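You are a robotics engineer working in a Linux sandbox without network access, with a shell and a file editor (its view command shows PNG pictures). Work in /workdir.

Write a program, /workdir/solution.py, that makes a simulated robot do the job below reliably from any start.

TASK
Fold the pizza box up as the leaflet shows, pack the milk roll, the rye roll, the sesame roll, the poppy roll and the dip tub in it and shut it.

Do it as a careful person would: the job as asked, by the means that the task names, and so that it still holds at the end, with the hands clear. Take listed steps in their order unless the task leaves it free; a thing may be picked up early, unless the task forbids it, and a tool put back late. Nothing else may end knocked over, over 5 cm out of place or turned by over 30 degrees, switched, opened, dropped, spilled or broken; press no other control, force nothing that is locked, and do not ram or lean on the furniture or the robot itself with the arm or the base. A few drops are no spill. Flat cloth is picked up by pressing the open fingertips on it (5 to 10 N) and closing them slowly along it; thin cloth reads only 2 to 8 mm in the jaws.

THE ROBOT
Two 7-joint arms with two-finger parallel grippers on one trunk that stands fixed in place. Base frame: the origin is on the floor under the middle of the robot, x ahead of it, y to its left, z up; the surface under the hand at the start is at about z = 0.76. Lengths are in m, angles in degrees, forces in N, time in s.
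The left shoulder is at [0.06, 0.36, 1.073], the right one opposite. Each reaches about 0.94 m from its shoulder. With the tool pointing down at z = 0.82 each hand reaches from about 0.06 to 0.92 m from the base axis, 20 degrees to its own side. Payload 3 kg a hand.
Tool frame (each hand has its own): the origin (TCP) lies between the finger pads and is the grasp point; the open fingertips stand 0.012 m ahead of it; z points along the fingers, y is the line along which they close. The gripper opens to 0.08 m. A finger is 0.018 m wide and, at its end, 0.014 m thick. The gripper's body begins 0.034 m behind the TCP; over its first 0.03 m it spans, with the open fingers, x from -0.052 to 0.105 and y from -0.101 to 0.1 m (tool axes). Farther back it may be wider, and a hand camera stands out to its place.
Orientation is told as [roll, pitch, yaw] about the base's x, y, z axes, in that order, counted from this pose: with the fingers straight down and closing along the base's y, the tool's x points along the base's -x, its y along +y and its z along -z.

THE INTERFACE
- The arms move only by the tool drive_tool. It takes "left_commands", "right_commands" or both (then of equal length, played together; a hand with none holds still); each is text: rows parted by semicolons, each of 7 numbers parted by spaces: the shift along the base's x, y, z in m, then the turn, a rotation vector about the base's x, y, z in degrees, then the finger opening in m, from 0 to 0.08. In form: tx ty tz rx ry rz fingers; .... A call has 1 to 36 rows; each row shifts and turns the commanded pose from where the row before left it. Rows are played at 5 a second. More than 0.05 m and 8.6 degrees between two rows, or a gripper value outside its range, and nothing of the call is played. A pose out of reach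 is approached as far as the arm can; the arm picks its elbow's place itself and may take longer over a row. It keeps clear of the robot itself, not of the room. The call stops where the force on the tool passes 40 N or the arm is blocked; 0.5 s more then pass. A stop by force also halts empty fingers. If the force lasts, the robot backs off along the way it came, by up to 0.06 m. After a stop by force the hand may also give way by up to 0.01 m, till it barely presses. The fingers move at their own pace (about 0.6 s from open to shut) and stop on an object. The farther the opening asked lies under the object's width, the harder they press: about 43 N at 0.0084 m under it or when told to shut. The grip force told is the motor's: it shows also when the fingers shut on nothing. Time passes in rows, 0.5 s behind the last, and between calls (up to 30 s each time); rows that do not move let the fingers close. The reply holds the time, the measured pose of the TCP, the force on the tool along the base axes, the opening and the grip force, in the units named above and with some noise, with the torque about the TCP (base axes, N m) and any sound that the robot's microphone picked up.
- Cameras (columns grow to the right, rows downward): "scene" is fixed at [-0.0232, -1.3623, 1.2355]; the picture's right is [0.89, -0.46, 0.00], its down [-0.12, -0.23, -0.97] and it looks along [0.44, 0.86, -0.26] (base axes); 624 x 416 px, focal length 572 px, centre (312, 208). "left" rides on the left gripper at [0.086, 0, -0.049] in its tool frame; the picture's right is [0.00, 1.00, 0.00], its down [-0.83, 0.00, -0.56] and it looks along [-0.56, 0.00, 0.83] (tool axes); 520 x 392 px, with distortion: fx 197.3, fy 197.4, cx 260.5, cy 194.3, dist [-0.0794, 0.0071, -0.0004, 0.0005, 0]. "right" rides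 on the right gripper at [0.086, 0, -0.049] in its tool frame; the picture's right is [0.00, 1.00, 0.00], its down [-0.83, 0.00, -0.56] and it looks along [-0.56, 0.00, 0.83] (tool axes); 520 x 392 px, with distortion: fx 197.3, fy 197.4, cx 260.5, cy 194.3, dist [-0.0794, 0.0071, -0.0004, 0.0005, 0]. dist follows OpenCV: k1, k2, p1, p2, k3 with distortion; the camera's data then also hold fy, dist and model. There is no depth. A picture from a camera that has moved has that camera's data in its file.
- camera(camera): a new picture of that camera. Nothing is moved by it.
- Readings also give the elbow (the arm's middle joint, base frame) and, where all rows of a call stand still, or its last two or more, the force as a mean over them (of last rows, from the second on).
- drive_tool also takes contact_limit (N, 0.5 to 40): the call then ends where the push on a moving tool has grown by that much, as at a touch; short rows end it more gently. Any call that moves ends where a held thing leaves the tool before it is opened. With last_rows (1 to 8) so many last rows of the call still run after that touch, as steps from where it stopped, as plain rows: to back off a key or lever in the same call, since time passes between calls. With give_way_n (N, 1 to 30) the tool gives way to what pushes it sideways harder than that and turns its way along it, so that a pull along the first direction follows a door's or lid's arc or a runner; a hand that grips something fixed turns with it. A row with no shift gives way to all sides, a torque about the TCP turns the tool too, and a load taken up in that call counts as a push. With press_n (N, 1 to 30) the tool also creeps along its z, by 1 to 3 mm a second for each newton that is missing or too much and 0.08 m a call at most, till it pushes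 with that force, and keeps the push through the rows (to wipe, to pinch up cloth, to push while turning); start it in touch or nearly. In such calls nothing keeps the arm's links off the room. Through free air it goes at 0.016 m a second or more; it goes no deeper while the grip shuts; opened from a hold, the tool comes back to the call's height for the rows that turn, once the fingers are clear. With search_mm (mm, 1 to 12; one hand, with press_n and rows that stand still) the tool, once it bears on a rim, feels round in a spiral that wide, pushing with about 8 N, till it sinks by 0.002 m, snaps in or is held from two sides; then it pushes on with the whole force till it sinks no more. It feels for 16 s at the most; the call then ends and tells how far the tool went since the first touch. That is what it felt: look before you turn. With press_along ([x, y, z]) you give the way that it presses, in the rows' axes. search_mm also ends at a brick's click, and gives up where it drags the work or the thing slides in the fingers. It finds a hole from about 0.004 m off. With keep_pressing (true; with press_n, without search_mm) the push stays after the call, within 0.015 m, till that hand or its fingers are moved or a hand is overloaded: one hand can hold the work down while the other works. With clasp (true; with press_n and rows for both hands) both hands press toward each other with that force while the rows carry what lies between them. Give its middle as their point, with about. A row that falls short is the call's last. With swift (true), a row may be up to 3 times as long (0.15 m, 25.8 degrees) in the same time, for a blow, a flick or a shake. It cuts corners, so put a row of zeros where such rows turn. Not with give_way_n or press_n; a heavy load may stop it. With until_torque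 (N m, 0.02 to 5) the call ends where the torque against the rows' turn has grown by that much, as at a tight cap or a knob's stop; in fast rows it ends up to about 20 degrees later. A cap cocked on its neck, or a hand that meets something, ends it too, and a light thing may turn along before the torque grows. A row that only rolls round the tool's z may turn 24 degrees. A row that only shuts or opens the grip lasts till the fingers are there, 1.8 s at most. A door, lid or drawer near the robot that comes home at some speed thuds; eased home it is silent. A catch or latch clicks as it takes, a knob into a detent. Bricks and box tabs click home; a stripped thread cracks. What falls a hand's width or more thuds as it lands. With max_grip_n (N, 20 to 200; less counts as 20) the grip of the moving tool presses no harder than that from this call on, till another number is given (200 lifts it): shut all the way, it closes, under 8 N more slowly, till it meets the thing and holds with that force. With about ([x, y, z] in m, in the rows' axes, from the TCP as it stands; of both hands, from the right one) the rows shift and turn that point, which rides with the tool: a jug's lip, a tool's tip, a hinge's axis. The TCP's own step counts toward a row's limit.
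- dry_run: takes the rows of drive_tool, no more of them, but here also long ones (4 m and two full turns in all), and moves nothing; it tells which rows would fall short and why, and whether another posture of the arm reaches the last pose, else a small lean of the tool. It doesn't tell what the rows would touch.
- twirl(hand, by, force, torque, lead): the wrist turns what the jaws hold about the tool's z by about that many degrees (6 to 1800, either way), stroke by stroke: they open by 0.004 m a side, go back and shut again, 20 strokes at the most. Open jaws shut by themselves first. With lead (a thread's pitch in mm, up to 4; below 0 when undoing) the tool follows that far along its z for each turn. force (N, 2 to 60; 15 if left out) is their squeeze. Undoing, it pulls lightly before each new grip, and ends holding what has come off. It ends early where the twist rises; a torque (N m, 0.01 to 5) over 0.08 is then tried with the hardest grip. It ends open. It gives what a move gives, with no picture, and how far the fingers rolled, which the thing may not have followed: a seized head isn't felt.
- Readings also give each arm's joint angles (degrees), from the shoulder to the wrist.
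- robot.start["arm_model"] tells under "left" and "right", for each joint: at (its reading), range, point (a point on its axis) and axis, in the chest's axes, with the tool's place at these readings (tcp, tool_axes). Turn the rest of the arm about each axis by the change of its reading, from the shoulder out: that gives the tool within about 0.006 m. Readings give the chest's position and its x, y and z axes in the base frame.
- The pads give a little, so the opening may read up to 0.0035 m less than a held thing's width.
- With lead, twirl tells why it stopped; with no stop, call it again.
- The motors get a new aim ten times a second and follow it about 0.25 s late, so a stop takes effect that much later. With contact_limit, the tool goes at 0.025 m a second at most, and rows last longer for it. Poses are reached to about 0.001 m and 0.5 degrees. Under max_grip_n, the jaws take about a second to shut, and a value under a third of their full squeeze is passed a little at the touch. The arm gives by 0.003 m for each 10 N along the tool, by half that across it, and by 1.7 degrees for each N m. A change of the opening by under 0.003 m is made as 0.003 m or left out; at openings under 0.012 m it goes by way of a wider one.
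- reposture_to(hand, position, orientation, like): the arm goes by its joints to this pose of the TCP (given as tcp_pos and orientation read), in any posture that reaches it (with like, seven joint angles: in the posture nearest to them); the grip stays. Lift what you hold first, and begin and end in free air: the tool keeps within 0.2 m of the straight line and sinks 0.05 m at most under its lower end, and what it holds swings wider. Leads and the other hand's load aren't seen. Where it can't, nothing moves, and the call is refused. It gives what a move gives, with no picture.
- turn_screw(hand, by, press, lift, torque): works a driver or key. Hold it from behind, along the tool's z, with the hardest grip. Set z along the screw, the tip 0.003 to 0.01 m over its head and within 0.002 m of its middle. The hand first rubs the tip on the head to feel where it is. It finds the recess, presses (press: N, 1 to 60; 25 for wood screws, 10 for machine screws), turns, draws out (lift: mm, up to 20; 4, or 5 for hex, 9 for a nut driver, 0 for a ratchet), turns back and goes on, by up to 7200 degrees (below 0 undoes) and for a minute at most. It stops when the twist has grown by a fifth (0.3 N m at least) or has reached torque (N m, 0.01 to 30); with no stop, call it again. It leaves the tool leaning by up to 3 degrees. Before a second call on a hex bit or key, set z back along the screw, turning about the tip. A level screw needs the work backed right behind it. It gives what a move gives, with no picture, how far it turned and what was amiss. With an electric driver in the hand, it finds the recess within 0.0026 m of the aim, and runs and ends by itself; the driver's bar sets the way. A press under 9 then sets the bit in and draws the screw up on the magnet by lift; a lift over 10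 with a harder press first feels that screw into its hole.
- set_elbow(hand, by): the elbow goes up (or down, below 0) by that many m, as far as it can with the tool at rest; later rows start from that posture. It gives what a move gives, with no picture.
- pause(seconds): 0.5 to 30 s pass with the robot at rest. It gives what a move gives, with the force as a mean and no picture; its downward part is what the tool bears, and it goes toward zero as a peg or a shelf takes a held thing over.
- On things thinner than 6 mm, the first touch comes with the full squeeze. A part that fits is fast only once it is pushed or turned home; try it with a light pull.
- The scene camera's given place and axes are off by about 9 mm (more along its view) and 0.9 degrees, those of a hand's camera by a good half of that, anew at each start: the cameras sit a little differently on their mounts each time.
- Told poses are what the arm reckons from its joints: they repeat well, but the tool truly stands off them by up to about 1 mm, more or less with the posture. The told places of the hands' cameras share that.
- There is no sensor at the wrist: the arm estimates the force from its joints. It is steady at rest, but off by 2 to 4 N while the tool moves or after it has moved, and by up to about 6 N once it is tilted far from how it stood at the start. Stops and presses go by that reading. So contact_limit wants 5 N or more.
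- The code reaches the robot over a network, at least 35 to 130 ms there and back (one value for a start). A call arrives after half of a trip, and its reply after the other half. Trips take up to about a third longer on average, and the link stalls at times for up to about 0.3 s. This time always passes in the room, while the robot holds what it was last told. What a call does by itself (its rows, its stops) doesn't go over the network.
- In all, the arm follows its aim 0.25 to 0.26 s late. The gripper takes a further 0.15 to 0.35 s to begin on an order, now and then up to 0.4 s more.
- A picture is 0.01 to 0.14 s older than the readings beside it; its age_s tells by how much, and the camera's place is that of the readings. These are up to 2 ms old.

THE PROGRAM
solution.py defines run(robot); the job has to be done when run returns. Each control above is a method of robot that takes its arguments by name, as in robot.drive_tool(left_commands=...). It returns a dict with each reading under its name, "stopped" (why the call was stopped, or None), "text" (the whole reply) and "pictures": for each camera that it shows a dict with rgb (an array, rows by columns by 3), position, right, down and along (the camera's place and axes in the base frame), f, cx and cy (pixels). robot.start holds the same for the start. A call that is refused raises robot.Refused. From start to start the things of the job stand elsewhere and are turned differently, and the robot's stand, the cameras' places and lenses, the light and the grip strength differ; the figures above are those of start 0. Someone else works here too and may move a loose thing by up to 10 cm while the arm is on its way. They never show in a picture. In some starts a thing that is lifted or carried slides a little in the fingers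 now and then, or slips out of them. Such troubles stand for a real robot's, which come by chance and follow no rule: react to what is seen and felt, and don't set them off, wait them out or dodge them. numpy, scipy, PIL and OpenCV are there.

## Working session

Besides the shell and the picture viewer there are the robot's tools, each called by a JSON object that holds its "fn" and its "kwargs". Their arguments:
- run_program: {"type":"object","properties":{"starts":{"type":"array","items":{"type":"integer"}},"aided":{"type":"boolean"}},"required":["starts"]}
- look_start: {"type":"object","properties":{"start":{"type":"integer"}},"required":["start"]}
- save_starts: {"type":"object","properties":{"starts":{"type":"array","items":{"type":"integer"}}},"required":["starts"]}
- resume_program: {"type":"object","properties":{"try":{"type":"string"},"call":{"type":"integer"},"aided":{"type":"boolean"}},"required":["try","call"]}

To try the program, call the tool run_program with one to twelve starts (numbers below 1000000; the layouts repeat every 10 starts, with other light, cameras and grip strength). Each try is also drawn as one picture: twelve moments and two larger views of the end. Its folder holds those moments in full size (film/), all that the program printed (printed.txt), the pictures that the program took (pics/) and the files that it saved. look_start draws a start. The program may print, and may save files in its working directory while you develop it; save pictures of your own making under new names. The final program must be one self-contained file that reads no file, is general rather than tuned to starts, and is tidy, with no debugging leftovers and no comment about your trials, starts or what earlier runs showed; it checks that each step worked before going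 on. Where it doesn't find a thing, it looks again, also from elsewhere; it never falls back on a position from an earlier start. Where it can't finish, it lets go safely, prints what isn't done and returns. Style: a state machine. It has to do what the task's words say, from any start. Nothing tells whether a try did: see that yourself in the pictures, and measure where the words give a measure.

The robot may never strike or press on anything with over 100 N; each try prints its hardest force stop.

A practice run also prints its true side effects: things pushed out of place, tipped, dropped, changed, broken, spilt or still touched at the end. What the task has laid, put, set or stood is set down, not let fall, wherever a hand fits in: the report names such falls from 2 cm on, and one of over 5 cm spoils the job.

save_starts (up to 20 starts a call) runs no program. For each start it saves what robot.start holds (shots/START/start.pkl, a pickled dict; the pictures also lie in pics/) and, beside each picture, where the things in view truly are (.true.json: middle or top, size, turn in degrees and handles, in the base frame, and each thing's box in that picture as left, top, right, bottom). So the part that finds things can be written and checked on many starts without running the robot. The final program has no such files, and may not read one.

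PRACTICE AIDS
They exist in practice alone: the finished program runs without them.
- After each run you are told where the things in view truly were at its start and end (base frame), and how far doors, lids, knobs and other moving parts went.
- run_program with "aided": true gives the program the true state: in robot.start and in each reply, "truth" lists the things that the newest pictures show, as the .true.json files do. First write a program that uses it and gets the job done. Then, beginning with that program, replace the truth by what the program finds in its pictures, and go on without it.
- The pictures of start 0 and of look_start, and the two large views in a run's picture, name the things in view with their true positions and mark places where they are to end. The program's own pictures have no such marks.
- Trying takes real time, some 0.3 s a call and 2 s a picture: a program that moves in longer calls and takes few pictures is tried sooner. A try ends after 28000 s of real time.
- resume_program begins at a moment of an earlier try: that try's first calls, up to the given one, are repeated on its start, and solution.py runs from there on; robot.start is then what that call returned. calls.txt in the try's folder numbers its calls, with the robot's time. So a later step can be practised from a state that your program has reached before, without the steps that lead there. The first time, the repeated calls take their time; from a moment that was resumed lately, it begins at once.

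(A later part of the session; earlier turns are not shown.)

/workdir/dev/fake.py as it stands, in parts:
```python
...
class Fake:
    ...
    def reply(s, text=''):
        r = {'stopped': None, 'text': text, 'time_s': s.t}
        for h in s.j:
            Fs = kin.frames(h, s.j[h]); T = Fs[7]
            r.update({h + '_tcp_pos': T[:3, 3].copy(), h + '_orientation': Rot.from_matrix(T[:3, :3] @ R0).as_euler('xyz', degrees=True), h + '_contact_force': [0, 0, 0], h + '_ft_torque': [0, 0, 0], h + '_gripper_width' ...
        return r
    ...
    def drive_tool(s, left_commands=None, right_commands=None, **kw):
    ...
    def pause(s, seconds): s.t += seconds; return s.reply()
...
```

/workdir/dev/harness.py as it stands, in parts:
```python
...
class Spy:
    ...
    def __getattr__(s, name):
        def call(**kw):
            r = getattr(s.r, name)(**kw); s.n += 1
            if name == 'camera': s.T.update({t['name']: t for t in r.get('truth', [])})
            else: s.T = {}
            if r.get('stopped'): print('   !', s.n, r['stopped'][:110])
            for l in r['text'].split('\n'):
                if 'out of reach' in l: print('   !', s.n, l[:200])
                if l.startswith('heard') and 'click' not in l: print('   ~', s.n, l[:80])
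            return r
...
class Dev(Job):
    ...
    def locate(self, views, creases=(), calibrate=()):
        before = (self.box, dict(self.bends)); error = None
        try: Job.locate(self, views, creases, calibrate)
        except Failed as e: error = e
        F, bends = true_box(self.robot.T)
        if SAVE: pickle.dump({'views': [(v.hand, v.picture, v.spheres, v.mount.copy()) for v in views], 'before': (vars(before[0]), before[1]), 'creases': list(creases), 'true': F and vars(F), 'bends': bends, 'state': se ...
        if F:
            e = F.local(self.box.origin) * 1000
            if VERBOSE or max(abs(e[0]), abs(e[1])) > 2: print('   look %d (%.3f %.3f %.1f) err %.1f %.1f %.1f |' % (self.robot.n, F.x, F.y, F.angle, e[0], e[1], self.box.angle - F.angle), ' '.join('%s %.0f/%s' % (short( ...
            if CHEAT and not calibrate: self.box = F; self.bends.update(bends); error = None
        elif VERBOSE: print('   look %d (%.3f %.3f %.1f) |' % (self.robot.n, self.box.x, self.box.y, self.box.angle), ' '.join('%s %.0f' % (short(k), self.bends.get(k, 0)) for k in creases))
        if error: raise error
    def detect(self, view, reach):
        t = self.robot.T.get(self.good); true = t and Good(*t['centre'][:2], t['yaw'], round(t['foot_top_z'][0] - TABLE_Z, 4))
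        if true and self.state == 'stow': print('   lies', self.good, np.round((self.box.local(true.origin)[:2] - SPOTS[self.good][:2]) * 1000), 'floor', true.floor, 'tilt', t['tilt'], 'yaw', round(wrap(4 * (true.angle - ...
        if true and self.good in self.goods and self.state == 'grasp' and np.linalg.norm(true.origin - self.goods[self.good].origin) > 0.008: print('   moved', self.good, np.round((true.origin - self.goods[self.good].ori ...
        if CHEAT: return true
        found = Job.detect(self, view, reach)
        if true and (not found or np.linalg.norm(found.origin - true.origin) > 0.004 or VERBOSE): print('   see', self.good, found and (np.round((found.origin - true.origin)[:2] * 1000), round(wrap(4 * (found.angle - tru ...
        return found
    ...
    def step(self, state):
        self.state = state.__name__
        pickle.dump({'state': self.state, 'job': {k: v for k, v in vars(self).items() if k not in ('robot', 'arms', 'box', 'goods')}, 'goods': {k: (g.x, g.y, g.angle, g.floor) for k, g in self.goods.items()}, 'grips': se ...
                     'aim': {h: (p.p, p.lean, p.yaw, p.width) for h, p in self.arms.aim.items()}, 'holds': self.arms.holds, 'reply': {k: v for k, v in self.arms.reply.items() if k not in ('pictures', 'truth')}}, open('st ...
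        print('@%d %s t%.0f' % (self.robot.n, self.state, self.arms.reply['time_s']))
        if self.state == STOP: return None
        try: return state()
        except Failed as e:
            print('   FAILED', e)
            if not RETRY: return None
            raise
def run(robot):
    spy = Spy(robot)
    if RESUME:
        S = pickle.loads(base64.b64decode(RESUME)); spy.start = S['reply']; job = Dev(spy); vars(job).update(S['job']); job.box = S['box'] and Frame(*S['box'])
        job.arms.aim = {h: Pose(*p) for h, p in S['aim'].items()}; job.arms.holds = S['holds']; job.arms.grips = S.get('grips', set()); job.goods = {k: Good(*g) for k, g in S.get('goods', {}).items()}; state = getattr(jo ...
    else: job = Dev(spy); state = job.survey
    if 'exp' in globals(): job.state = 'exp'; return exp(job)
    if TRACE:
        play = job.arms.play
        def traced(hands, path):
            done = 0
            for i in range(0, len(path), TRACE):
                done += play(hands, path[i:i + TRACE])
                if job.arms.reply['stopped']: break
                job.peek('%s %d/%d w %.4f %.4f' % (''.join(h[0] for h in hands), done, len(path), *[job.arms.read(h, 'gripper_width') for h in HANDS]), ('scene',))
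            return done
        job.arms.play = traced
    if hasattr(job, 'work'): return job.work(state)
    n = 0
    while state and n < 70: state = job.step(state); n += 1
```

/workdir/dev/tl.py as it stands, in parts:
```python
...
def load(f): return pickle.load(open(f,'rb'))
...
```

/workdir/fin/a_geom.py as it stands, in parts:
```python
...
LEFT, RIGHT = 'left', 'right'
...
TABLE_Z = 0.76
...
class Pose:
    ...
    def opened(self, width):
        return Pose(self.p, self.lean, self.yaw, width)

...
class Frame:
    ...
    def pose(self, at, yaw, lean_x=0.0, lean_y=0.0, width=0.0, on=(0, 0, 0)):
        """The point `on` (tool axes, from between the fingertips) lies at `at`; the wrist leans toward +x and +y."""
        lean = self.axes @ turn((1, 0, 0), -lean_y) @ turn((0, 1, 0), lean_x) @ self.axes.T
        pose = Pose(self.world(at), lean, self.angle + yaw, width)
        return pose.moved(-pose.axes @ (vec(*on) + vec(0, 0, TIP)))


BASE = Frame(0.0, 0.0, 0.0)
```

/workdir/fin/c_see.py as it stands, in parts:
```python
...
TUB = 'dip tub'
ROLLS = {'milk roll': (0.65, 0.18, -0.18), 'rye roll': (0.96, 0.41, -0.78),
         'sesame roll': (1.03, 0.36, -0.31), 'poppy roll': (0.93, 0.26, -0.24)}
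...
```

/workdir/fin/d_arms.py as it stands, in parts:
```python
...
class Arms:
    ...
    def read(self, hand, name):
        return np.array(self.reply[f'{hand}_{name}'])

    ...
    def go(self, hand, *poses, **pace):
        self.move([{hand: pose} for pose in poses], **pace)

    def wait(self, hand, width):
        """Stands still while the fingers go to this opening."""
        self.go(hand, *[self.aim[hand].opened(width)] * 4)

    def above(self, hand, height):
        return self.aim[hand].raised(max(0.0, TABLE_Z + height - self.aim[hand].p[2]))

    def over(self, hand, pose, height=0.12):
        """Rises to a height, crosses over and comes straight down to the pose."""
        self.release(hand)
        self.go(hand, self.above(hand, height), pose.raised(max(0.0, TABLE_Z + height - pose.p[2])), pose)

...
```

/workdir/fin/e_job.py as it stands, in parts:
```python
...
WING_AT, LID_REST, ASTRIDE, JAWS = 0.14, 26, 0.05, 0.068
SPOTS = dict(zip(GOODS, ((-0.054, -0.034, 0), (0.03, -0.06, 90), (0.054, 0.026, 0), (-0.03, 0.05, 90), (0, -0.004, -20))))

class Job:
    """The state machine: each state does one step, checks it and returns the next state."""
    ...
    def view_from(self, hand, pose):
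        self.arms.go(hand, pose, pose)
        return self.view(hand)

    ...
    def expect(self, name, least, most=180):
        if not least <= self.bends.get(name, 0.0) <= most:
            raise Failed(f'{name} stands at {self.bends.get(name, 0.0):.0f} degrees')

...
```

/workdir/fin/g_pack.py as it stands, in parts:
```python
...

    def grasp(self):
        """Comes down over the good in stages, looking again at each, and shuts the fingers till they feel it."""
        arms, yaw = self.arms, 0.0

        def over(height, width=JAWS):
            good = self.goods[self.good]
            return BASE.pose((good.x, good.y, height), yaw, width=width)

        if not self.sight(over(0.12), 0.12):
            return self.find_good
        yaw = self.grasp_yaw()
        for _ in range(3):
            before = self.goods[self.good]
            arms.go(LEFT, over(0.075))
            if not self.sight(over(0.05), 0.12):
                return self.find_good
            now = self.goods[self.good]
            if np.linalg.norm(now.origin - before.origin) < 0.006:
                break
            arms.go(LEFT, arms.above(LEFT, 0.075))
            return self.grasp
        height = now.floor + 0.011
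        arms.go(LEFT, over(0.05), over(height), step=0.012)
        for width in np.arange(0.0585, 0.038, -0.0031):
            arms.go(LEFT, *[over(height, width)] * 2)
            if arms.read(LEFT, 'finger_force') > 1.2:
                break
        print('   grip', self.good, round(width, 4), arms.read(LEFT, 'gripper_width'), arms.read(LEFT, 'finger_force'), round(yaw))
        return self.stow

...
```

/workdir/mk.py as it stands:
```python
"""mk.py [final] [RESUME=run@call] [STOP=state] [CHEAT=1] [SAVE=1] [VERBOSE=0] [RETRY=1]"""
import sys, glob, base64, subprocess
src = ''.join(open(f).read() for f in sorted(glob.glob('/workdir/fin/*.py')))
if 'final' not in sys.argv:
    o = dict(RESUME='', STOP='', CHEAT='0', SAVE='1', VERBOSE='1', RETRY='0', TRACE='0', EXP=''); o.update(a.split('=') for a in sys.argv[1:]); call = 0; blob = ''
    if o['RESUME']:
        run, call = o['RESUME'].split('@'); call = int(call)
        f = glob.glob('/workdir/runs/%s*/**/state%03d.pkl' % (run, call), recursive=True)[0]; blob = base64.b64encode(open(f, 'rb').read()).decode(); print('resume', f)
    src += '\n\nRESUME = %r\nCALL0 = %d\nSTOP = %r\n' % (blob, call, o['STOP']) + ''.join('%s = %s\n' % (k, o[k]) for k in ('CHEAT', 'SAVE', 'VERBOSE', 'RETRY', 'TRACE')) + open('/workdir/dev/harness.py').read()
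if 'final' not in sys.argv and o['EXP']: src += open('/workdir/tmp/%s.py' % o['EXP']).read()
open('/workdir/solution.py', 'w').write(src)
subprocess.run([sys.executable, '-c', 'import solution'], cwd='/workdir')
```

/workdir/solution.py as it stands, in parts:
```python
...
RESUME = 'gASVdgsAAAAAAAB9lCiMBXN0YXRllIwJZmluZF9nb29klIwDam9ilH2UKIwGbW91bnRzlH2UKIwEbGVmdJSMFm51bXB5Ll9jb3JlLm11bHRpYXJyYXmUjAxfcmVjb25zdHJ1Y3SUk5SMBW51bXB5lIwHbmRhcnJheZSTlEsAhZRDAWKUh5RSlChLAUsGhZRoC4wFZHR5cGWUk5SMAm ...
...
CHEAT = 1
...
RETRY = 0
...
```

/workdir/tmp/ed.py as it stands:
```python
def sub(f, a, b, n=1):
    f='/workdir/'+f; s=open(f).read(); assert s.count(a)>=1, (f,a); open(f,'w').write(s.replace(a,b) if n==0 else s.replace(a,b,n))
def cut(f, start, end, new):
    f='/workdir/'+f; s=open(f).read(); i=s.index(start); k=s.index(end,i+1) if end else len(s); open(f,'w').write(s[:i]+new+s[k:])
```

```bash
cd /workdir; cat > tmp/x2.py <<'E'
def exp(job):
    arms = job.arms
    q0 = BASE.pose((0.6, 0.11, 0.2), 0, width=0.068)
    job.view_from(LEFT, q0); T = dict(job.robot.T); out = []
    for w in np.arange(0.0649, 0.02, -0.0031):
        arms.go(LEFT, q0.opened(w)); a = (arms.read(LEFT, 'gripper_width') - w) * 1000; f = arms.read(LEFT, 'finger_force'); s = '%.1f/%.0f' % (a, f)
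        for k in range(2):
            r = job.robot.dry_run(left_commands='0 0 0 0 0 0 %.4f' % w)
            if 'left_gripper_width' in r: s += ' %.1f/%.0f' % ((r['left_gripper_width'] - w) * 1000, r['left_finger_force'])
        out.append(s); job.robot.pause(seconds=0.5)
    print('free air', ' | '.join(out))
    for name, w in (('milk roll', 0.0), ('rye roll', 0.040), ('sesame roll', 0.028)):
        t = T[name]; yaw = (t['yaw'] + 135) % 180 - 135
        q = lambda w, z=t['foot_top_z'][0] - TABLE_Z + 0.011: BASE.pose((*t['centre'][:2], z), yaw, width=w)
        arms.over(LEFT, q(0.066), 0.07); arms.wait(LEFT, w); arms.reply = job.robot.pause(seconds=2)
        print(name, arms.read(LEFT, 'gripper_width'), arms.read(LEFT, 'finger_force')); arms.wait(LEFT, 0.066)
    arms.go(LEFT, arms.above(LEFT, 0.1)); job.robot.pause(seconds=3)
    job.view_from(LEFT, BASE.pose((0.6, 0.11, 0.12), 0, width=0.08))
    for name in ROLLS: print({k: v for k, v in job.robot.T[name].items() if k != 'box'})
E
python mk.py CHEAT=1 RESUME=047@258 EXP=x2
```

```text
resume /workdir/runs/047_start3/state258.pkl
```

{"fn": "resume_program", "kwargs": {"try": "047_start3", "call": 258, "aided": true}}

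```text
start 3: the program ran to its end; ended at 600 s after 78 calls; force stops 0; side effects: knot roll broken; knot roll broken; picture: runs/050_start3/film.png
truly, at the start (base frame, m): pizza box middle [0.608, -0.288, 0.761], turned -171.0 degrees; milk roll middle [0.47, 0.145, 0.782], turned -77.0 degrees; pizza box inside top [0.608, -0.29, 0.763], turned -171.0 degrees; rye roll middle [0.488, 0.063, 0.781], turned -52.0 degrees; sesame roll middle [0.554, 0.164, 0.781], turned -27.0 degrees; poppy roll middle [0.572, 0.082, 0.781], turned -2.0 degrees; dip tub middle [0.671, 0.062, 0.773], turned -99.0 degrees; pizza box back wall middle [0.628, -0.41, 0.761], turned to -0.0 degrees (shut 90.0, open 0.0); pizza box left side middle [0.725, -0.269, 0.761], turned to 0.0 degrees (shut 90.0, open 0.0); pizza box right side middle [0.491, -0.307, 0.761], turned to 0.0 degrees (shut 90.0, open 0.0); pizza box left back ear middle [0.744, -0.39, 0.761], turned to 0.0 degrees (shut 90.0, open 0.0); pizza box front wall middle [0.588, -0.166, 0.761], turned to -0.0 degrees (shut 90.0, open 0.0); pizza box right back ear middle [0.511, -0.428, 0.761], turned to 0.0 degrees (shut 90.0, open 0.0); pizza box wall top middle [0.583, -0.137, 0.761], turned to -0.0 degrees (shut 90.0, open 0.0); pizza box left front ear middle [0.705, -0.148, 0.761], turned to -0.0 degrees (shut 90.0, open 0.0); pizza box right front ear middle [0.472, -0.186, 0.761], turned to -0.0 degrees (shut 90.0, open 0.0)
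truly, at the end (base frame, m): pizza box middle [0.517, -0.125, 0.761], turned -180.0 degrees; milk roll middle [0.469, 0.145, 0.782], turned -77.0 degrees; pizza box inside top [0.517, -0.126, 0.763], turned -180.0 degrees; rye roll middle [0.488, 0.063, 0.781], turned -52.0 degrees; sesame roll middle [0.551, 0.162, 0.781], turned -30.0 degrees; poppy roll middle [0.572, 0.082, 0.781], turned -2.0 degrees; dip tub middle [0.671, 0.062, 0.773], turned -99.0 degrees; pizza box lid flap middle [0.517, -0.448, 0.873], turned to 42.4 degrees (shut 90.0, open 0.0); bread board middle [0.521, 0.114, 0.764], turned -77.0 degrees; pizza box lid middle [0.517, -0.354, 0.818], turned to -1.6 degrees (shut 90.0, open 0.0); pizza box right lid wing middle [0.431, -0.35, 0.839], turned to 93.1 degrees (shut 90.0, open 0.0); pizza box left lid wing middle [0.606, -0.35, 0.839], turned to 85.5 degrees (shut 90.0, open 0.0); pizza box wall top middle [0.517, -0.031, 0.815], turned to 88.1 degrees (shut 90.0, open 0.0); pizza box front wall middle [0.517, -0.028, 0.788], turned to 89.5 degrees (shut 90.0, open 0.0); pizza box inner wall middle [0.517, -0.035, 0.789], turned to 91.2 degrees (shut 90.0, open 0.0); pizza box leaflet middle [0.83, 0.16, 0.893], turned -75.0 degrees
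truly, parts that move: pizza box back wall turns from 90 (shut) to 0 (open) degrees: -0 at the start, -0 to 24 on the way, 24 at the end; pizza box left side turns from 90 (shut) to 0 (open) degrees: 0 at the start, 0 to 90.1 on the way, 90.1 at the end; pizza box right side turns from 90 (shut) to 0 (open) degrees: 0 at the start, 0 to 89.6 on the way, 89.6 at the end; pizza box left back ear turns from 90 (shut) to 0 (open) degrees: 0 at the start, 0 to 0 on the way, 0 at the end; pizza box front wall turns from 90 (shut) to 0 (open) degrees: -0 at the start, -0 to 89.5 on the way, 89.5 at the end; pizza box right back ear turns from 90 (shut) to 0 (open) degrees: 0 at the start, 0 to 0 on the way, 0 at the end; pizza box wall top turns from 90 (shut) to 0 (open) degrees: -0 at the start, -0 to 88.1 on the way, 88.1 at the end; pizza box left front ear turns from 90 (shut) to 0 (open) degrees: -0 at the start, -0 to -0 on the way, -0 at the end
free air -0.1/0 | -0.1/0 | 0.0/0 | 0.2/0 | 0.2/0 | 0.4/0 | -0.6/0 | -0.4/0 | -0.3/0 | -0.3/0 | -0.1/0 | -0.1/0 | 0.1/0 | 0.2/0 | 0.2/0
milk roll 0.0225 20.1
rye roll 0.0455 16.4
sesame roll 0.031 11.6
{'name': 'milk roll', 'centre': [0.469, 0.145, 0.782], 'size': [0.054, 0.05, 0.027], 'yaw': -77.0, 'tilt': 1, 'foot_top_z': [0.768, 0.795]}
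{'name': 'rye roll', 'centre': [0.488, 0.063, 0.781], 'size': [0.054, 0.05, 0.027], 'yaw': -52.0, 'tilt': 0, 'foot_top_z': [0.768, 0.795]}
{'name': 'sesame roll', 'centre': [0.551, 0.162, 0.781], 'size': [0.054, 0.05, 0.026], 'yaw': -30.0, 'tilt': 3, 'foot_top_z': [0.767, 0.795]}
{'name': 'poppy roll', 'centre': [0.572, 0.082, 0.781], 'size': [0.054, 0.05, 0.027], 'yaw': -2.0, 'tilt': 0, 'foot_top_z': [0.768, 0.795]}
```

```bash
cd /workdir
python - <<'E'
exec(open('/workdir/tmp/ed.py').read())
f='fin/g_pack.py'
cut(f,"        for width in np.arange(0.0585","        print('   grip'",'''        for width in np.arange(0.0566, 0.036, -0.0031):
            if self.felt(width) and self.felt(width):
                break
''')
sub(f,'''    def grasp(self):''','''    def felt(self, width):
        """Shuts the left fingers to a width and tells whether they press the good enough to lift it."""
        self.arms.go(LEFT, *[self.arms.aim[LEFT].opened(width)] * 2)
        return self.arms.read(LEFT, 'finger_force') > (1.2 if self.good in FIRM else 2.3)

    def grasp(self):''')
sub('fin/e_job.py',"SPOTS = dict(","FIRM = ('rye roll', TUB)\nSPOTS = dict(")
h='dev/harness.py'
sub(h,"if CHEAT and not calibrate","if CHEAT == 1 and not calibrate")
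sub(h,"    def detect(self","""    def expect(self, name, *limits):
        try: Job.expect(self, name, *limits)
        except Failed as e:
            if RETRY: raise
            print('   EXPECT', e)
    def detect(self""")
sub(h,"        print('@%d %s t%.0f' % (self.robot.n, self.state, self.arms.reply['time_s']))","        print('@%d %s' % (self.robot.n, self.state))")
sub(h,"            if r.get('stopped'): print","            if r.get('stopped') and not ('left the tool' in r['stopped'] and s.job.state == 'grasp'): print")
sub(h,"    if 'exp' in globals()","    spy.job = job\n    if 'exp' in globals()")
sub(h,"def run(robot):\n","""import builtins
LOG = []
def print(*a):
    LOG.append(' '.join(map(str, a))); open('log.txt', 'a').write(LOG[-1] + '\\n')
    if RESUME or any(k in LOG[-1] for k in ('FAILED', 'EXPECT', '   !', '   ~', 'moved', 'not done')) or LOG[-1][0] not in ' @': builtins.print(LOG[-1])
def run(robot):
""")
E
python mk.py CHEAT=2
```

```text
(no output)
```

{"fn": "run_program", "kwargs": {"starts": [0,1,2,5], "aided": true}}

```text
start 0: the program ran to its end; ended at 463 s after 226 calls; force stops 1, the hardest at 44 N; side effects: roll box lid is still touched; roll box right dust is still touched; roll box left dust is still touched; picture: runs/051_start0/film.png
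truly, at the start (base frame, m): pizza box middle [0.604, -0.255, 0.761], turned -178.0 degrees; milk roll middle [0.475, 0.112, 0.782], turned -80.0 degrees; pizza box inside top [0.604, -0.256, 0.763], turned -178.0 degrees; rye roll middle [0.489, 0.03, 0.781], turned -55.0 degrees; sesame roll middle [0.56, 0.127, 0.781], turned -30.0 degrees; poppy roll middle [0.574, 0.044, 0.781], turned -5.0 degrees; dip tub middle [0.669, 0.04, 0.773], turned -88.0 degrees; pizza box back wall middle [0.608, -0.378, 0.761], turned to -0.0 degrees (shut 90.0, open 0.0); pizza box right side middle [0.486, -0.258, 0.761], turned to 0.0 degrees (shut 90.0, open 0.0); pizza box right back ear middle [0.49, -0.381, 0.761], turned to 0.0 degrees (shut 90.0, open 0.0); pizza box left side middle [0.722, -0.251, 0.761], turned to 0.0 degrees (shut 90.0, open 0.0); pizza box left back ear middle [0.726, -0.373, 0.761], turned to 0.0 degrees (shut 90.0, open 0.0); pizza box front wall middle [0.6, -0.131, 0.761], turned to -0.0 degrees (shut 90.0, open 0.0); pizza box lid middle [0.612, -0.496, 0.761], turned to 0.0 degrees (shut 90.0, open 0.0); pizza box right front ear middle [0.482, -0.136, 0.761], turned to -0.0 degrees (shut 90.0, open 0.0); pizza box right lid wing middle [0.504, -0.503, 0.761], turned to 0.0 degrees (shut 90.0, open 0.0)
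truly, at the end (base frame, m): pizza box middle [0.604, -0.156, 0.765], turned 90.0 degrees; milk roll middle [0.475, 0.112, 0.782], turned -80.0 degrees; pizza box inside top [0.603, -0.156, 0.767], turned 90.0 degrees; rye roll middle [0.49, 0.03, 0.781], turned -55.0 degrees; sesame roll middle [0.56, 0.127, 0.781], turned -30.0 degrees; poppy roll middle [0.574, 0.044, 0.781], turned -5.0 degrees; dip tub middle [0.669, 0.04, 0.773], turned -88.0 degrees; pizza box left lid wing middle [0.38, -0.254, 0.838], turned to 56.7 degrees (shut 90.0, open 0.0); pizza box right lid wing middle [0.379, -0.057, 0.836], turned to 58.3 degrees (shut 90.0, open 0.0); pizza box lid middle [0.375, -0.156, 0.82], turned to 5.4 degrees (shut 90.0, open 0.0); pizza box lid flap middle [0.287, -0.155, 0.88], turned to 49.6 degrees (shut 90.0, open 0.0); pizza box left back ear middle [0.509, -0.218, 0.789], turned to 86.5 degrees (shut 90.0, open 0.0); pizza box right back ear middle [0.508, -0.093, 0.789], turned to 86.1 degrees (shut 90.0, open 0.0); pizza box back wall middle [0.483, -0.156, 0.771], turned to 21.7 degrees (shut 90.0, open 0.0); bread board middle [0.525, 0.078, 0.764], turned -80.0 degrees; pizza box left side middle [0.604, -0.247, 0.793], turned to 90.1 degrees (shut 90.0, open 0.0)
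truly, parts that move: pizza box back wall turns from 90 (shut) to 0 (open) degrees: -0 at the start, -0.1 to 26.1 on the way, 21.7 at the end; pizza box right side turns from 90 (shut) to 0 (open) degrees: 0 at the start, 0 to 155.5 on the way, 89.5 at the end; pizza box right back ear turns from 90 (shut) to 0 (open) degrees: 0 at the start, -60.4 to 163.3 on the way, 86.1 at the end; pizza box left side turns from 90 (shut) to 0 (open) degrees: 0 at the start, -0.1 to 156.4 on the way, 90.1 at the end; pizza box left back ear turns from 90 (shut) to 0 (open) degrees: 0 at the start, -55.1 to 162.4 on the way, 86.5 at the end; pizza box front wall turns from 90 (shut) to 0 (open) degrees: -0 at the start, -0.3 to 90.5 on the way, 89.5 at the end; pizza box lid turns from 90 (shut) to 0 (open) degrees: 0 at the start, -1.9 to 8.4 on the way, 5.4 at the end; pizza box right front ear turns from 90 (shut) to 0 (open) degrees: -0 at the start, -52.9 to 162.3 on the way, 89.6 at the end
   ! 226 stopped in row 7 (right hand): the force on the tool passed its limit at 44 N (the readings are from after the
   FAILED stopped in row 7 (right hand): the force on the tool passed its limit at 44 N (the readings are from after the stop)

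start 1: the program ran to its end; ended at 683 s after 386 calls; force stops 0; side effects: knot roll broken; picture: runs/051_start1/film.png
truly, at the start (base frame, m): pizza box middle [0.627, -0.153, 0.761], turned 165.0 degrees; milk roll middle [0.487, 0.222, 0.782], turned -90.0 degrees; pizza box inside top [0.627, -0.155, 0.763], turned 165.0 degrees; rye roll middle [0.487, 0.138, 0.781], turned -65.0 degrees; sesame roll middle [0.573, 0.222, 0.781], turned -40.0 degrees; poppy roll middle [0.573, 0.138, 0.781], turned -15.0 degrees; dip tub middle [0.671, 0.11, 0.773], turned -81.0 degrees; pizza box leaflet middle [0.83, 0.26, 0.893], turned -75.0 degrees; bread board middle [0.53, 0.18, 0.764], turned -90.0 degrees; pizza box back wall middle [0.596, -0.273, 0.761], turned to -0.0 degrees (shut 90.0, open 0.0); pizza box right back ear middle [0.482, -0.242, 0.761], turned to 0.0 degrees (shut 90.0, open 0.0); pizza box right side middle [0.513, -0.124, 0.761], turned to 0.0 degrees (shut 90.0, open 0.0); pizza box left back ear middle [0.711, -0.302, 0.761], turned to 0.0 degrees (shut 90.0, open 0.0); pizza box left side middle [0.741, -0.183, 0.761], turned to 0.0 degrees (shut 90.0, open 0.0); pizza box lid middle [0.567, -0.387, 0.761], turned to 0.0 degrees (shut 90.0, open 0.0); pizza box right lid wing middle [0.461, -0.363, 0.761], turned to 0.0 degrees (shut 90.0, open 0.0)
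truly, at the end (base frame, m): pizza box wall top middle [0.522, -0.023, 0.815], turned to 86.3 degrees (shut 90.0, open 0.0); pizza box front wall middle [0.522, -0.02, 0.788], turned to 89.5 degrees (shut 90.0, open 0.0); pizza box lid flap middle [0.522, -0.031, 0.791], turned to 86.9 degrees (shut 90.0, open 0.0); pizza box inner wall middle [0.522, -0.027, 0.789], turned to 92.9 degrees (shut 90.0, open 0.0); pizza box back wall middle [0.522, -0.214, 0.788], turned to 87.6 degrees (shut 90.0, open 0.0); pizza box lid middle [0.522, -0.124, 0.814], turned to 92.9 degrees (shut 90.0, open 0.0); pizza box right lid wing middle [0.435, -0.12, 0.793], turned to 91.2 degrees (shut 90.0, open 0.0); pizza box right side middle [0.43, -0.116, 0.788], turned to 89.6 degrees (shut 90.0, open 0.0); pizza box left side middle [0.614, -0.117, 0.788], turned to 89.8 degrees (shut 90.0, open 0.0); bread board middle [0.53, 0.18, 0.764], turned -90.0 degrees; pizza box leaflet middle [0.83, 0.26, 0.893], turned -75.0 degrees
truly, parts that move: pizza box back wall turns from 90 (shut) to 0 (open) degrees: -0 at the start, -0.1 to 90.5 on the way, 87.6 at the end; pizza box right back ear turns from 90 (shut) to 0 (open) degrees: 0 at the start, -60.3 to 161.8 on the way, 89.5 at the end; pizza box right side turns from 90 (shut) to 0 (open) degrees: 0 at the start, 0 to 155.5 on the way, 89.6 at the end; pizza box left back ear turns from 90 (shut) to 0 (open) degrees: 0 at the start, -54.4 to 163.8 on the way, 89.5 at the end; pizza box left side turns from 90 (shut) to 0 (open) degrees: 0 at the start, -0.1 to 156.2 on the way, 89.8 at the end; pizza box lid turns from 90 (shut) to 0 (open) degrees: 0 at the start, -2 to 92.9 on the way, 92.9 at the end; pizza box right lid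 wing turns from 90 (shut) to 0 (open) degrees: 0 at the start, -0.3 to 172 on the way, 91.2 at the end; pizza box right front ear turns from 90 (shut) to 0 (open) degrees: -0 at the start, -53 to 161.3 on the way, 89.6 at the end
squeezed [array(0.0086), array(0.0059)]

start 2: the program ran to its end; ended at 687 s after 392 calls; force stops 1, the hardest at 40 N; side effects: roll box lid is still touched; roll box flap is still touched; picture: runs/051_start2/film.png
truly, at the start (base frame, m): pizza box middle [0.549, -0.22, 0.761], turned -157.0 degrees; milk roll middle [0.437, 0.172, 0.782], turned -90.0 degrees; pizza box inside top [0.55, -0.222, 0.763], turned -157.0 degrees; rye roll middle [0.437, 0.088, 0.781], turned -65.0 degrees; sesame roll middle [0.523, 0.172, 0.781], turned -40.0 degrees; poppy roll middle [0.523, 0.088, 0.781], turned -15.0 degrees; dip tub middle [0.621, 0.085, 0.773], turned -82.0 degrees; pizza box left side middle [0.658, -0.174, 0.761], turned to 0.0 degrees (shut 90.0, open 0.0); pizza box front wall middle [0.5, -0.107, 0.761], turned to -0.0 degrees (shut 90.0, open 0.0); pizza box leaflet middle [0.78, 0.21, 0.893], turned -75.0 degrees; pizza box right side middle [0.44, -0.267, 0.761], turned to 0.0 degrees (shut 90.0, open 0.0); pizza box back wall middle [0.598, -0.333, 0.761], turned to -0.0 degrees (shut 90.0, open 0.0); pizza box wall top middle [0.489, -0.079, 0.761], turned to -0.0 degrees (shut 90.0, open 0.0); pizza box left front ear middle [0.609, -0.061, 0.761], turned to -0.0 degrees (shut 90.0, open 0.0); pizza box left back ear middle [0.706, -0.286, 0.761], turned to 0.0 degrees (shut 90.0, open 0.0); pizza box inner wall middle [0.477, -0.052, 0.761], turned to -0.0 degrees (shut 90.0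, open 0.0)
truly, at the end (base frame, m): pizza box middle [0.508, -0.115, 0.761], turned -180.0 degrees; pizza box lid flap middle [0.508, -0.062, 0.898], turned to 122.6 degrees (shut 90.0, open 0.0); pizza box back wall middle [0.509, -0.212, 0.788], turned to 89.0 degrees (shut 90.0, open 0.0); pizza box right back ear middle [0.446, -0.208, 0.788], turned to 89.6 degrees (shut 90.0, open 0.0); pizza box wall top middle [0.508, -0.021, 0.815], turned to 88.3 degrees (shut 90.0, open 0.0); pizza box left back ear middle [0.571, -0.208, 0.788], turned to 89.6 degrees (shut 90.0, open 0.0); pizza box lid middle [0.509, -0.138, 0.868], turned to 55.7 degrees (shut 90.0, open 0.0); pizza box inner wall middle [0.508, -0.025, 0.789], turned to 90.9 degrees (shut 90.0, open 0.0); pizza box front wall middle [0.508, -0.018, 0.788], turned to 89.5 degrees (shut 90.0, open 0.0); pizza box right lid wing middle [0.422, -0.123, 0.853], turned to 91.9 degrees (shut 90.0, open 0.0); pizza box right front ear middle [0.446, -0.022, 0.788], turned to 89.6 degrees (shut 90.0, open 0.0); pizza box left lid wing middle [0.595, -0.122, 0.853], turned to 91.5 degrees (shut 90.0, open 0.0); pizza box right side middle [0.417, -0.115, 0.788], turned to 89.7 degrees (shut 90.0, open 0.0); pizza box left side middle [0.6, -0.114, 0.788], turned to 89.9 degrees (shut 90.0, open 0.0); bread board middle [0.48, 0.13, 0.764], turned -90.0 degrees; pizza box leaflet middle [0.78, 0.21, 0.893], turned -75.0 degrees
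truly, parts that move: pizza box left side turns from 90 (shut) to 0 (open) degrees: 0 at the start, -0.1 to 156.7 on the way, 89.9 at the end; pizza box front wall turns from 90 (shut) to 0 (open) degrees: -0 at the start, -0.4 to 90.5 on the way, 89.5 at the end; pizza box right side turns from 90 (shut) to 0 (open) degrees: 0 at the start, 0 to 155.5 on the way, 89.7 at the end; pizza box back wall turns from 90 (shut) to 0 (open) degrees: -0 at the start, -0.2 to 90.5 on the way, 89 at the end; pizza box wall top turns from 90 (shut) to 0 (open) degrees: -0 at the start, -0 to 97.7 on the way, 88.3 at the end; pizza box left front ear turns from 90 (shut) to 0 (open) degrees: -0 at the start, -64.1 to 161.5 on the way, 89.6 at the end; pizza box left back ear turns from 90 (shut) to 0 (open) degrees: 0 at the start, -55.7 to 162.8 on the way, 89.6 at the end; pizza box inner wall turns from 90 (shut) to 0 (open) degrees: -0 at the start, -0 to 108.9 on the way, 90.9 at the end
   EXPECT ('side', -1) stands at 71 degrees
   ! 167 stopped in row 13 (left hand): the held thing left the tool; the commanded pose is now the measured one
   ! 168 stopped in row 2 (left hand): the held thing left the tool; the commanded pose is now the measured one
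squeezed [array(0.0084), array(0.0064)]
   moved dip tub [ 36. -66.] 0.0 hand z 0.05
   ! 392 stopped in row 7 (right hand): the force on the tool passed its limit at 40 N (the readings are from after the
   FAILED stopped in row 7 (right hand): the force on the tool passed its limit at 40 N (the readings are from after the stop)

start 5: the program ran to its end; ended at 736 s after 412 calls; force stops 0; side effects: knot roll was dropped, not set down; picture: runs/051_start5/film.png
truly, at the start (base frame, m): pizza box middle [0.717, -0.247, 0.761], turned -176.0 degrees; milk roll middle [0.582, 0.175, 0.782], turned -87.0 degrees; pizza box inside top [0.717, -0.248, 0.763], turned -176.0 degrees; rye roll middle [0.587, 0.092, 0.781], turned -62.0 degrees; sesame roll middle [0.668, 0.18, 0.781], turned -37.0 degrees; poppy roll middle [0.672, 0.096, 0.781], turned -12.0 degrees; dip tub middle [0.775, 0.09, 0.773], turned -90.0 degrees; bread board middle [0.627, 0.136, 0.764], turned -87.0 degrees; pizza box right side middle [0.599, -0.256, 0.761], turned to 0.0 degrees (shut 90.0, open 0.0); pizza box right front ear middle [0.59, -0.133, 0.761], turned to -0.0 degrees (shut 90.0, open 0.0); pizza box right back ear middle [0.608, -0.378, 0.761], turned to 0.0 degrees (shut 90.0, open 0.0); pizza box leaflet middle [0.93, 0.21, 0.893], turned -75.0 degrees
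truly, at the end (base frame, m): pizza box middle [0.612, -0.138, 0.761], turned 178.0 degrees; milk roll middle [0.557, -0.174, 0.777], turned -1.0 degrees; pizza box inside top [0.612, -0.14, 0.763], turned 178.0 degrees; rye roll middle [0.637, -0.205, 0.776], turned -94.0 degrees; sesame roll middle [0.668, -0.116, 0.776], turned -1.0 degrees; poppy roll middle [0.583, -0.092, 0.776], turned -91.0 degrees; dip tub middle [0.612, -0.147, 0.776], turned -96.0 degrees; pizza box lid middle [0.609, -0.241, 0.891], turned to 54.4 degrees (shut 90.0, open 0.0); pizza box left lid wing middle [0.697, -0.222, 0.889], turned to 89.9 degrees (shut 90.0, open 0.0); pizza box right lid wing middle [0.523, -0.217, 0.889], turned to 90.3 degrees (shut 90.0, open 0.0); pizza box wall top middle [0.615, -0.045, 0.815], turned to 86.3 degrees (shut 90.0, open 0.0); pizza box back wall middle [0.609, -0.251, 0.783], turned to 52.3 degrees (shut 90.0, open 0.0); pizza box front wall middle [0.615, -0.041, 0.788], turned to 89.5 degrees (shut 90.0, open 0.0); pizza box inner wall middle [0.615, -0.049, 0.789], turned to 92.9 degrees (shut 90.0, open 0.0); pizza box left back ear middle [0.672, -0.234, 0.788], turned to 89.2 degrees (shut 90.0, open 0.0); pizza box right back ear middle [0.547, -0.231, 0.788], turned to 87.4 degrees (shut 90.0, open 0.0)
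truly, parts that move: pizza box right side turns from 90 (shut) to 0 (open) degrees: 0 at the start, 0 to 155.4 on the way, 90 at the end; pizza box right front ear turns from 90 (shut) to 0 (open) degrees: -0 at the start, -52.7 to 172 on the way, 89.6 at the end; pizza box right back ear turns from 90 (shut) to 0 (open) degrees: 0 at the start, -60.1 to 164.2 on the way, 87.4 at the end; pizza box front wall turns from 90 (shut) to 0 (open) degrees: -0 at the start, -0.2 to 90.5 on the way, 89.5 at the end; pizza box wall top turns from 90 (shut) to 0 (open) degrees: -0 at the start, -0 to 98.2 on the way, 86.3 at the end; pizza box inner wall turns from 90 (shut) to 0 (open) degrees: -0 at the start, -0 to 114.6 on the way, 92.9 at the end; pizza box back wall turns from 90 (shut) to 0 (open) degrees: -0 at the start, -0.1 to 90.5 on the way, 52.3 at the end; pizza box right lid wing turns from 90 (shut) to 0 (open) degrees: 0 at the start, 0 to 172 on the way, 90.3 at the end
   EXPECT front wall stands at 79 degrees
squeezed [array(0.007), array(0.0078)]
   moved sesame roll [-73. -40.] 0.008 hand z 0.05
```

```bash
cd /workdir; for s in 0 1 2 5; do echo "== $s"; awk '/lock_tabs/{p=1} p' runs/051_start$s/log.txt | grep -v "find_good\|grasp\|stow" | cut -c1-150; done
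```

```text
== 0
@166 lock_tabs
   look 186 (0.451 -0.232 -0.9) err -0.1 0.4 0.2 | fw 88/90
@186 back_wall
   look 194 (0.639 -0.155 -89.7) err -0.8 -0.0 0.6 | 
@201 flap
@208 wings
@221 square_wings
   ! 226 stopped in row 7 (right hand): the force on the tool passed its limit at 44 N (the readings are from after the
   FAILED stopped in row 7 (right hand): the force on the tool passed its limit at 44 N (the readings are from after the stop)
== 1
@167 lock_tabs
   look 185 (0.450 -0.163 -0.9) err 0.6 0.9 0.1 | fw 87/90
@185 back_wall
   look 193 (0.640 -0.150 -90.0) err -0.9 -0.1 0.4 | 
@200 flap
@207 wings
@220 square_wings
squeezed [array(0.0086), array(0.0059)]
@226 turn_back
   look 231 (0.604 -0.146 -90.2) err -0.6 -0.4 0.1 | 
   look 242 (0.516 -0.120 0.0) err -0.4 0.7 -0.3 | bw 24/? flap 52/49 wn 94/92 wf 91/91
   grip milk roll 0.0442 0.0429 3.2 -90
   carried 0.0429 3.2
   lies milk roll [-0. -0.] floor 0.003 tilt 0 yaw 0
   grip rye roll 0.0473 0.0479 3.9 -65
   carried 0.0479 4.7
   lies rye roll [-0.  0.] floor 0.003 tilt 0 yaw 0
   grip sesame roll 0.038 0.0383 1.3 -40
   carried 0.0383 1.5
   lies sesame roll [0. 0.] floor 0.003 tilt 1 yaw -6
   grip poppy roll 0.0442 0.0429 3.1 -15
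   carried 0.0429 3.2
   lies poppy roll [ 0. -0.] floor 0.003 tilt 0 yaw 0
   grip dip tub 0.0504 0.0521 17.5 -15
   carried 0.0521 16.9
   lies dip tub [0. 0.] floor 0.003 tilt 0 yaw 4
@350 raise_lid
   look 355 (0.516 -0.120 0.0) err -0.4 0.4 -0.3 | bw 24/? flap 52/49 wn 94/92 wf 91/91
@361 tuck_flap
   peek 366 65 [6. 1.] 0.1 bw 90 lid 61 flap 49 wn 92 wf 91 [-1. -0. -1.] [ 0. -2.  4.]
   peek 369 flap in [6. 1.] 0.1 bw 87 lid 68 flap 106 wn 92 [-1.  3.  0.] [-0. -5.  2.]
   peek 372 72 [6. 1.] 0.3 bw 86 lid 74 flap 105 wn 92 [-1.  2.  1.] [ 0. -5.  4.]
   peek 375 80 [6. 1.] 0.3 bw 87 lid 81 flap 92 wn 92 [-1.  1.  1.] [-1. -5.  4.]
   peek 379 pressed [6. 3.] 0.3 bw 88 lid 93 flap 87 wn 91 [0. 0. 1.] [ 0. -2.  1.]
   look 386 (0.522 -0.117 -0.1) err -0.6 1.0 -0.1 | lid 87/93
== 2
@170 lock_tabs
   look 190 (0.401 -0.178 -0.2) err -0.6 1.0 -0.0 | fw 85/90
@190 back_wall
   look 198 (0.589 -0.150 -89.9) err -0.5 -1.7 0.5 | 
@205 flap
@212 wings
@225 square_wings
squeezed [array(0.0084), array(0.0064)]
@231 turn_back
   look 236 (0.604 -0.144 -90.0) err -0.4 -1.8 0.3 | 
   look 247 (0.501 -0.118 0.0) err -1.6 1.1 0.3 | bw 24/? flap 50/50 wn 93/92 wf 91/92
   grip milk roll 0.0411 0.04 4.0 -90
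   carried 0.0398 4.4
   lies milk roll [0. 1.] floor 0.003 tilt 0 yaw 0
   grip rye roll 0.0473 0.0451 19.9 -65
   carried 0.0451 20.1
   lies rye roll [0. 0.] floor 0.003 tilt 0 yaw 0
   grip sesame roll 0.0411 0.0398 3.5 -40
   carried 0.0398 3.5
   lies sesame roll [ 2. -1.] floor 0.003 tilt 0 yaw 0
   grip poppy roll 0.0442 0.0434 2.9 -15
   carried 0.0434 2.9
   lies poppy roll [-0. -0.] floor 0.003 tilt 0 yaw 0
   moved dip tub [ 36. -66.] 0.0 hand z 0.05
   grip dip tub 0.0504 0.0521 18.5 -15
   carried 0.0521 18.4
   lies dip tub [ 1. -0.] floor 0.003 tilt 0 yaw 3
@366 raise_lid
   look 371 (0.501 -0.118 0.0) err -1.6 0.9 0.3 | bw 24/? flap 51/50 wn 93/92 wf 91/92
@377 tuck_flap
   peek 382 65 [8. 0.] -0.0 bw 90 lid 61 flap 50 wn 92 wf 92 [-0.  2. -2.] [0. 2. 4.]
   peek 385 flap in [8. 1.] -0.1 bw 90 lid 63 flap 109 wn 92 [-0.  4. -2.] [0. 0. 2.]
   peek 388 72 [8. 1.] -0.1 bw 89 lid 68 flap 103 wn 92 [-1.  2. -2.] [-0.  1.  5.]
   peek 391 80 [8. 1.] -0.1 bw 89 lid 70 flap 96 wn 92 [ 0.  2. -4.] [-1.  1. 15.]
   ! 392 stopped in row 7 (right hand): the force on the tool passed its limit at 40 N (the readings are from after the
   FAILED stopped in row 7 (right hand): the force on the tool passed its limit at 40 N (the readings are from after the stop)
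== 5
@170 lock_tabs
@184 lock_tabs
   look 204 (0.543 -0.186 0.0) err 1.8 -1.1 0.2 | fw 79/90
   EXPECT front wall stands at 79 degrees
@204 back_wall
   look 212 (0.652 -0.152 -89.8) err 1.0 -6.3 0.3 | 
@219 flap
@226 wings
@239 square_wings
squeezed [array(0.007), array(0.0078)]
@245 turn_back
   look 250 (0.624 -0.148 -89.6) err -2.9 -5.6 0.6 | 
   look 261 (0.611 -0.113 0.0) err 1.5 -5.7 0.3 | bw 24/? flap 60/49 wn 94/92 wf 94/92
   grip milk roll 0.0442 0.0429 2.6 -87
   carried 0.0429 2.7
   lies milk roll [-1.  1.] floor 0.003 tilt 0 yaw 0
   grip rye roll 0.0473 0.0449 25.7 -62
   carried 0.0445 23.5
   lies rye roll [-5. -4.] floor 0.003 tilt 0 yaw -4
   moved sesame roll [-73. -40.] 0.008 hand z 0.05
   grip sesame roll 0.0442 0.0433 3.2 -36
   carried 0.0433 2.7
   lies sesame roll [1. 2.] floor 0.003 tilt 0 yaw 0
   grip poppy roll 0.0442 0.0433 3.1 -12
   carried 0.0433 3.1
   lies poppy roll [-0. -0.] floor 0.003 tilt 0 yaw 1
   grip dip tub 0.0504 0.0515 20.0 -15
   carried 0.0515 20.1
   lies dip tub [-1.  0.] floor 0.003 tilt 0 yaw -5
@376 raise_lid
   look 381 (0.611 -0.113 0.0) err 1.3 -5.8 0.3 | bw 24/? flap 76/49 wn 93/92 wf 93/92
@387 tuck_flap
   peek 392 65 [5. 0.] -0.3 bw 90 lid 62 flap 49 wn 92 wf 92 [ 0. -1. -1.] [ 0. -1.  4.]
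   peek 395 flap in [5. 0.] -0.3 bw 90 lid 57 flap 81 wn 92 [ 1.  2. -2.] [-1. -4.  9.]
   peek 398 72 [5. 0.] -0.3 bw 89 lid 64 flap 82 wn 92 [ 2.  2. -1.] [-2. -2. 11.]
   peek 401 80 [5. 0.] -0.1 bw 88 lid 68 flap 72 wn 92 [-0.  2. -4.] [-4. -4. 19.]
   peek 405 pressed [  9. -18.] -1.2 bw 87 lid 91 flap -84 wn 90 [-0. 31.  6.] [ -1. -28.   9.]
   look 412 (0.612 -0.138 -1.9) err 3.5 -1.6 1.0 | lid 88/54
```

```bash
cd /workdir; cat > tmp/g0.py <<'E'
exec(open('/workdir/tmp/vt.py').read())
for f in sorted(glob.glob('/workdir/runs/%s/goods*.pkl'%sys.argv[1])):
    d=pickle.load(open(f,'rb'))
    print(f[-7:-4],d['state'][:5],str(d.get('good'))[:4],' '.join('%s(%.0f %.0f z%.0f y%.0f t%.0f)'%(k[:2],t['centre'][0]*1000,t['centre'][1]*1000,(t['foot_top_z'][0]-.76)*1000,t['yaw'],t['tilt']) for k,t in sorted(d['true'].items())))
E
python tmp/g0.py 051_start5; grep -n "" runs/051_start5/log.txt | sed -n '/rye/,+8p' | head -20 | cut -c1-120
```

```text
002 surve None di(775 90 z0 y-90 t0) mi(582 175 z8 y-87 t0) po(672 96 z8 y-12 t0) ry(587 92 z8 y-62 t0) se(668 180 z8 y-37 t0)
264 find_ milk di(775 90 z0 y-90 t0) mi(582 175 z8 y-87 t0) po(672 96 z8 y-12 t0) ry(587 92 z8 y-62 t0) se(668 180 z8 y-37 t0)
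266 grasp milk di(775 90 z0 y-90 t0) mi(582 175 z8 y-87 t0) po(672 96 z8 y-12 t0) ry(587 92 z8 y-62 t0) se(668 180 z8 y-37 t0)
269 grasp milk di(775 90 z0 y-90 t0) mi(582 175 z8 y-87 t0) po(672 96 z8 y-12 t0) ry(587 92 z8 y-62 t0) se(668 180 z8 y-37 t0)
284 stow milk di(775 90 z0 y-90 t0) mi(558 -152 z3 y0 t0) po(672 96 z8 y-12 t0) ry(587 92 z8 y-62 t0) se(668 180 z8 y-37 t0)
287 find_ rye  di(775 90 z0 y-90 t0) mi(558 -152 z3 y0 t0) po(672 96 z8 y-12 t0) ry(587 92 z8 y-62 t0) se(668 180 z8 y-37 t0)
289 grasp rye  di(775 90 z0 y-90 t0) mi(558 -152 z3 y0 t0) po(672 96 z8 y-12 t0) ry(587 92 z8 y-62 t0) se(668 180 z8 y-37 t0)
292 grasp rye  di(775 90 z0 y-90 t0) mi(558 -152 z3 y0 t0) po(672 96 z8 y-12 t0) ry(587 92 z8 y-62 t0) se(668 180 z8 y-37 t0)
305 stow rye  di(775 90 z0 y-90 t0) mi(558 -152 z3 y0 t0) po(673 96 z8 y-12 t0) ry(638 -182 z3 y-94 t0) se(668 180 z8 y-37 t0)
308 find_ sesa di(775 90 z0 y-90 t0) mi(558 -152 z3 y0 t0) po(673 96 z8 y-12 t0) ry(638 -182 z3 y-94 t0) se(668 180 z8 y-37 t0)
310 grasp sesa di(775 90 z0 y-90 t0) mi(558 -152 z3 y0 t0) po(673 96 z8 y-12 t0) ry(638 -182 z3 y-94 t0) se(668 180 z8 y-37 t0)
313 grasp sesa di(775 90 z0 y-90 t0) mi(558 -152 z3 y0 t0) po(673 96 z8 y-12 t0) ry(638 -182 z3 y-94 t0) se(595 140 z8 y-36 t0)
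316 grasp sesa di(775 90 z0 y-90 t0) mi(558 -152 z3 y0 t0) po(673 96 z8 y-12 t0) ry(638 -182 z3 y-94 t0) se(595 140 z8 y-36 t0)
319 grasp sesa di(775 90 z0 y-90 t0) mi(558 -152 z3 y0 t0) po(673 96 z8 y-12 t0) ry(638 -182 z3 y-94 t0) se(595 140 z8 y-36 t0)
334 stow sesa di(775 90 z0 y-90 t0) mi(558 -152 z3 y0 t0) po(673 96 z8 y-12 t0) ry(638 -182 z3 y-94 t0) se(667 -90 z3 y0 t0)
337 find_ popp di(775 90 z0 y-90 t0) mi(558 -152 z3 y0 t0) po(673 96 z8 y-12 t0) ry(638 -182 z3 y-94 t0) se(667 -90 z3 y0 t0)
339 grasp popp di(775 90 z0 y-90 t0) mi(558 -152 z3 y0 t0) po(673 96 z8 y-12 t0) ry(638 -182 z3 y-94 t0) se(667 -90 z3 y0 t0)
342 grasp popp di(775 90 z0 y-90 t0) mi(558 -152 z3 y0 t0) po(673 96 z8 y-12 t0) ry(638 -182 z3 y-94 t0) se(667 -90 z3 y0 t0)
357 stow popp di(775 90 z0 y-90 t0) mi(558 -152 z3 y0 t0) po(582 -69 z3 y-89 t0) ry(638 -182 z3 y-94 t0) se(667 -90 z3 y0 t0)
360 find_ dip  di(775 90 z0 y-90 t0) mi(558 -152 z3 y0 t0) po(582 -69 z3 y-89 t0) ry(638 -182 z3 y-94 t0) se(667 -90 z3 y0 t0)
362 grasp dip  di(775 90 z0 y-90 t0) mi(558 -152 z3 y0 t0) po(582 -69 z3 y-89 t0) ry(638 -182 z3 y-94 t0) se(667 -90 z3 y0 t0)
365 grasp dip  di(775 90 z0 y-90 t0) mi(558 -152 z3 y0 t0) po(582 -69 z3 y-89 t0) ry(638 -182 z3 y-94 t0) se(667 -90 z3 y0 t0)
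376 stow dip  di(612 -122 z3 y-95 t0) mi(558 -152 z3 y0 t0) po(582 -69 z3 y-89 t0) ry(638 -182 z3 y-94 t0) se(667 -90 z3 y0 t0)
46:   grip rye roll 0.0473 0.0449 25.7 -62
47:@299 stow
48:   carried 0.0445 23.5
49:   lies rye roll [-5. -4.] floor 0.003 tilt 0 yaw -4
50:@305 find_good
51:@308 grasp
52:   moved sesame roll [-73. -40.] 0.008 hand z 0.05
53:@314 grasp
54:   grip sesame roll 0.0442 0.0433 3.2 -36
```

```bash
cd /workdir; cat > tmp/x3.py <<'E'
def exp(job):
    arms = job.arms
    job.view_from(LEFT, BASE.pose((0.6, 0.11, 0.2), 0, width=0.068)); T = dict(job.robot.T)
    def series(w, n=7):
        t0 = arms.reply['time_s']; r = job.robot.drive_tool(left_commands='0 0 0.0001 0 0 0 %.4f' % w); out = []
        for k in range(n):
            out.append('%.2f:%.1f/%.0f%s' % (r['time_s'] - t0, r['left_gripper_width'] * 1000, r['left_finger_force'], '!' if r['stopped'] else ''))
            r = job.robot.camera(camera='scene') if k < n - 2 else job.robot.pause(seconds=0.5)
        arms.reply = r; return ' '.join(out)
    for name, turn_, asks in (('milk roll', 0, [[0.044]] * 4), ('sesame roll', 90, [[0.044]] * 3 + [[0.0465]]), ('poppy roll', 0, [[0.0504, 0.0473, 0.0442, 0.0442]] * 2)):
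        t = T[name]; yaw = (t['yaw'] + turn_ + 135) % 180 - 135
        q = lambda w, z=t['foot_top_z'][0] - TABLE_Z + 0.011: BASE.pose((*t['centre'][:2], z), yaw, width=w)
        arms.over(LEFT, q(0.066), 0.07)
        for seq in asks:
            for w in seq: print(name[:4], w, series(w))
            arms.wait(LEFT, 0.066)
    arms.go(LEFT, arms.above(LEFT, 0.1))
E
sed -i "s/            if r.get('stopped') and not ('left the tool' in r\['stopped'\] and s.job.state == 'grasp')/            if r.get('stopped') and not ('left the tool' in r['stopped'] and s.job.state in ('grasp', 'exp'))/" dev/harness.py
python mk.py CHEAT=1 RESUME=047@258 EXP=x3
```

```text
resume /workdir/runs/047_start3/state258.pkl
```

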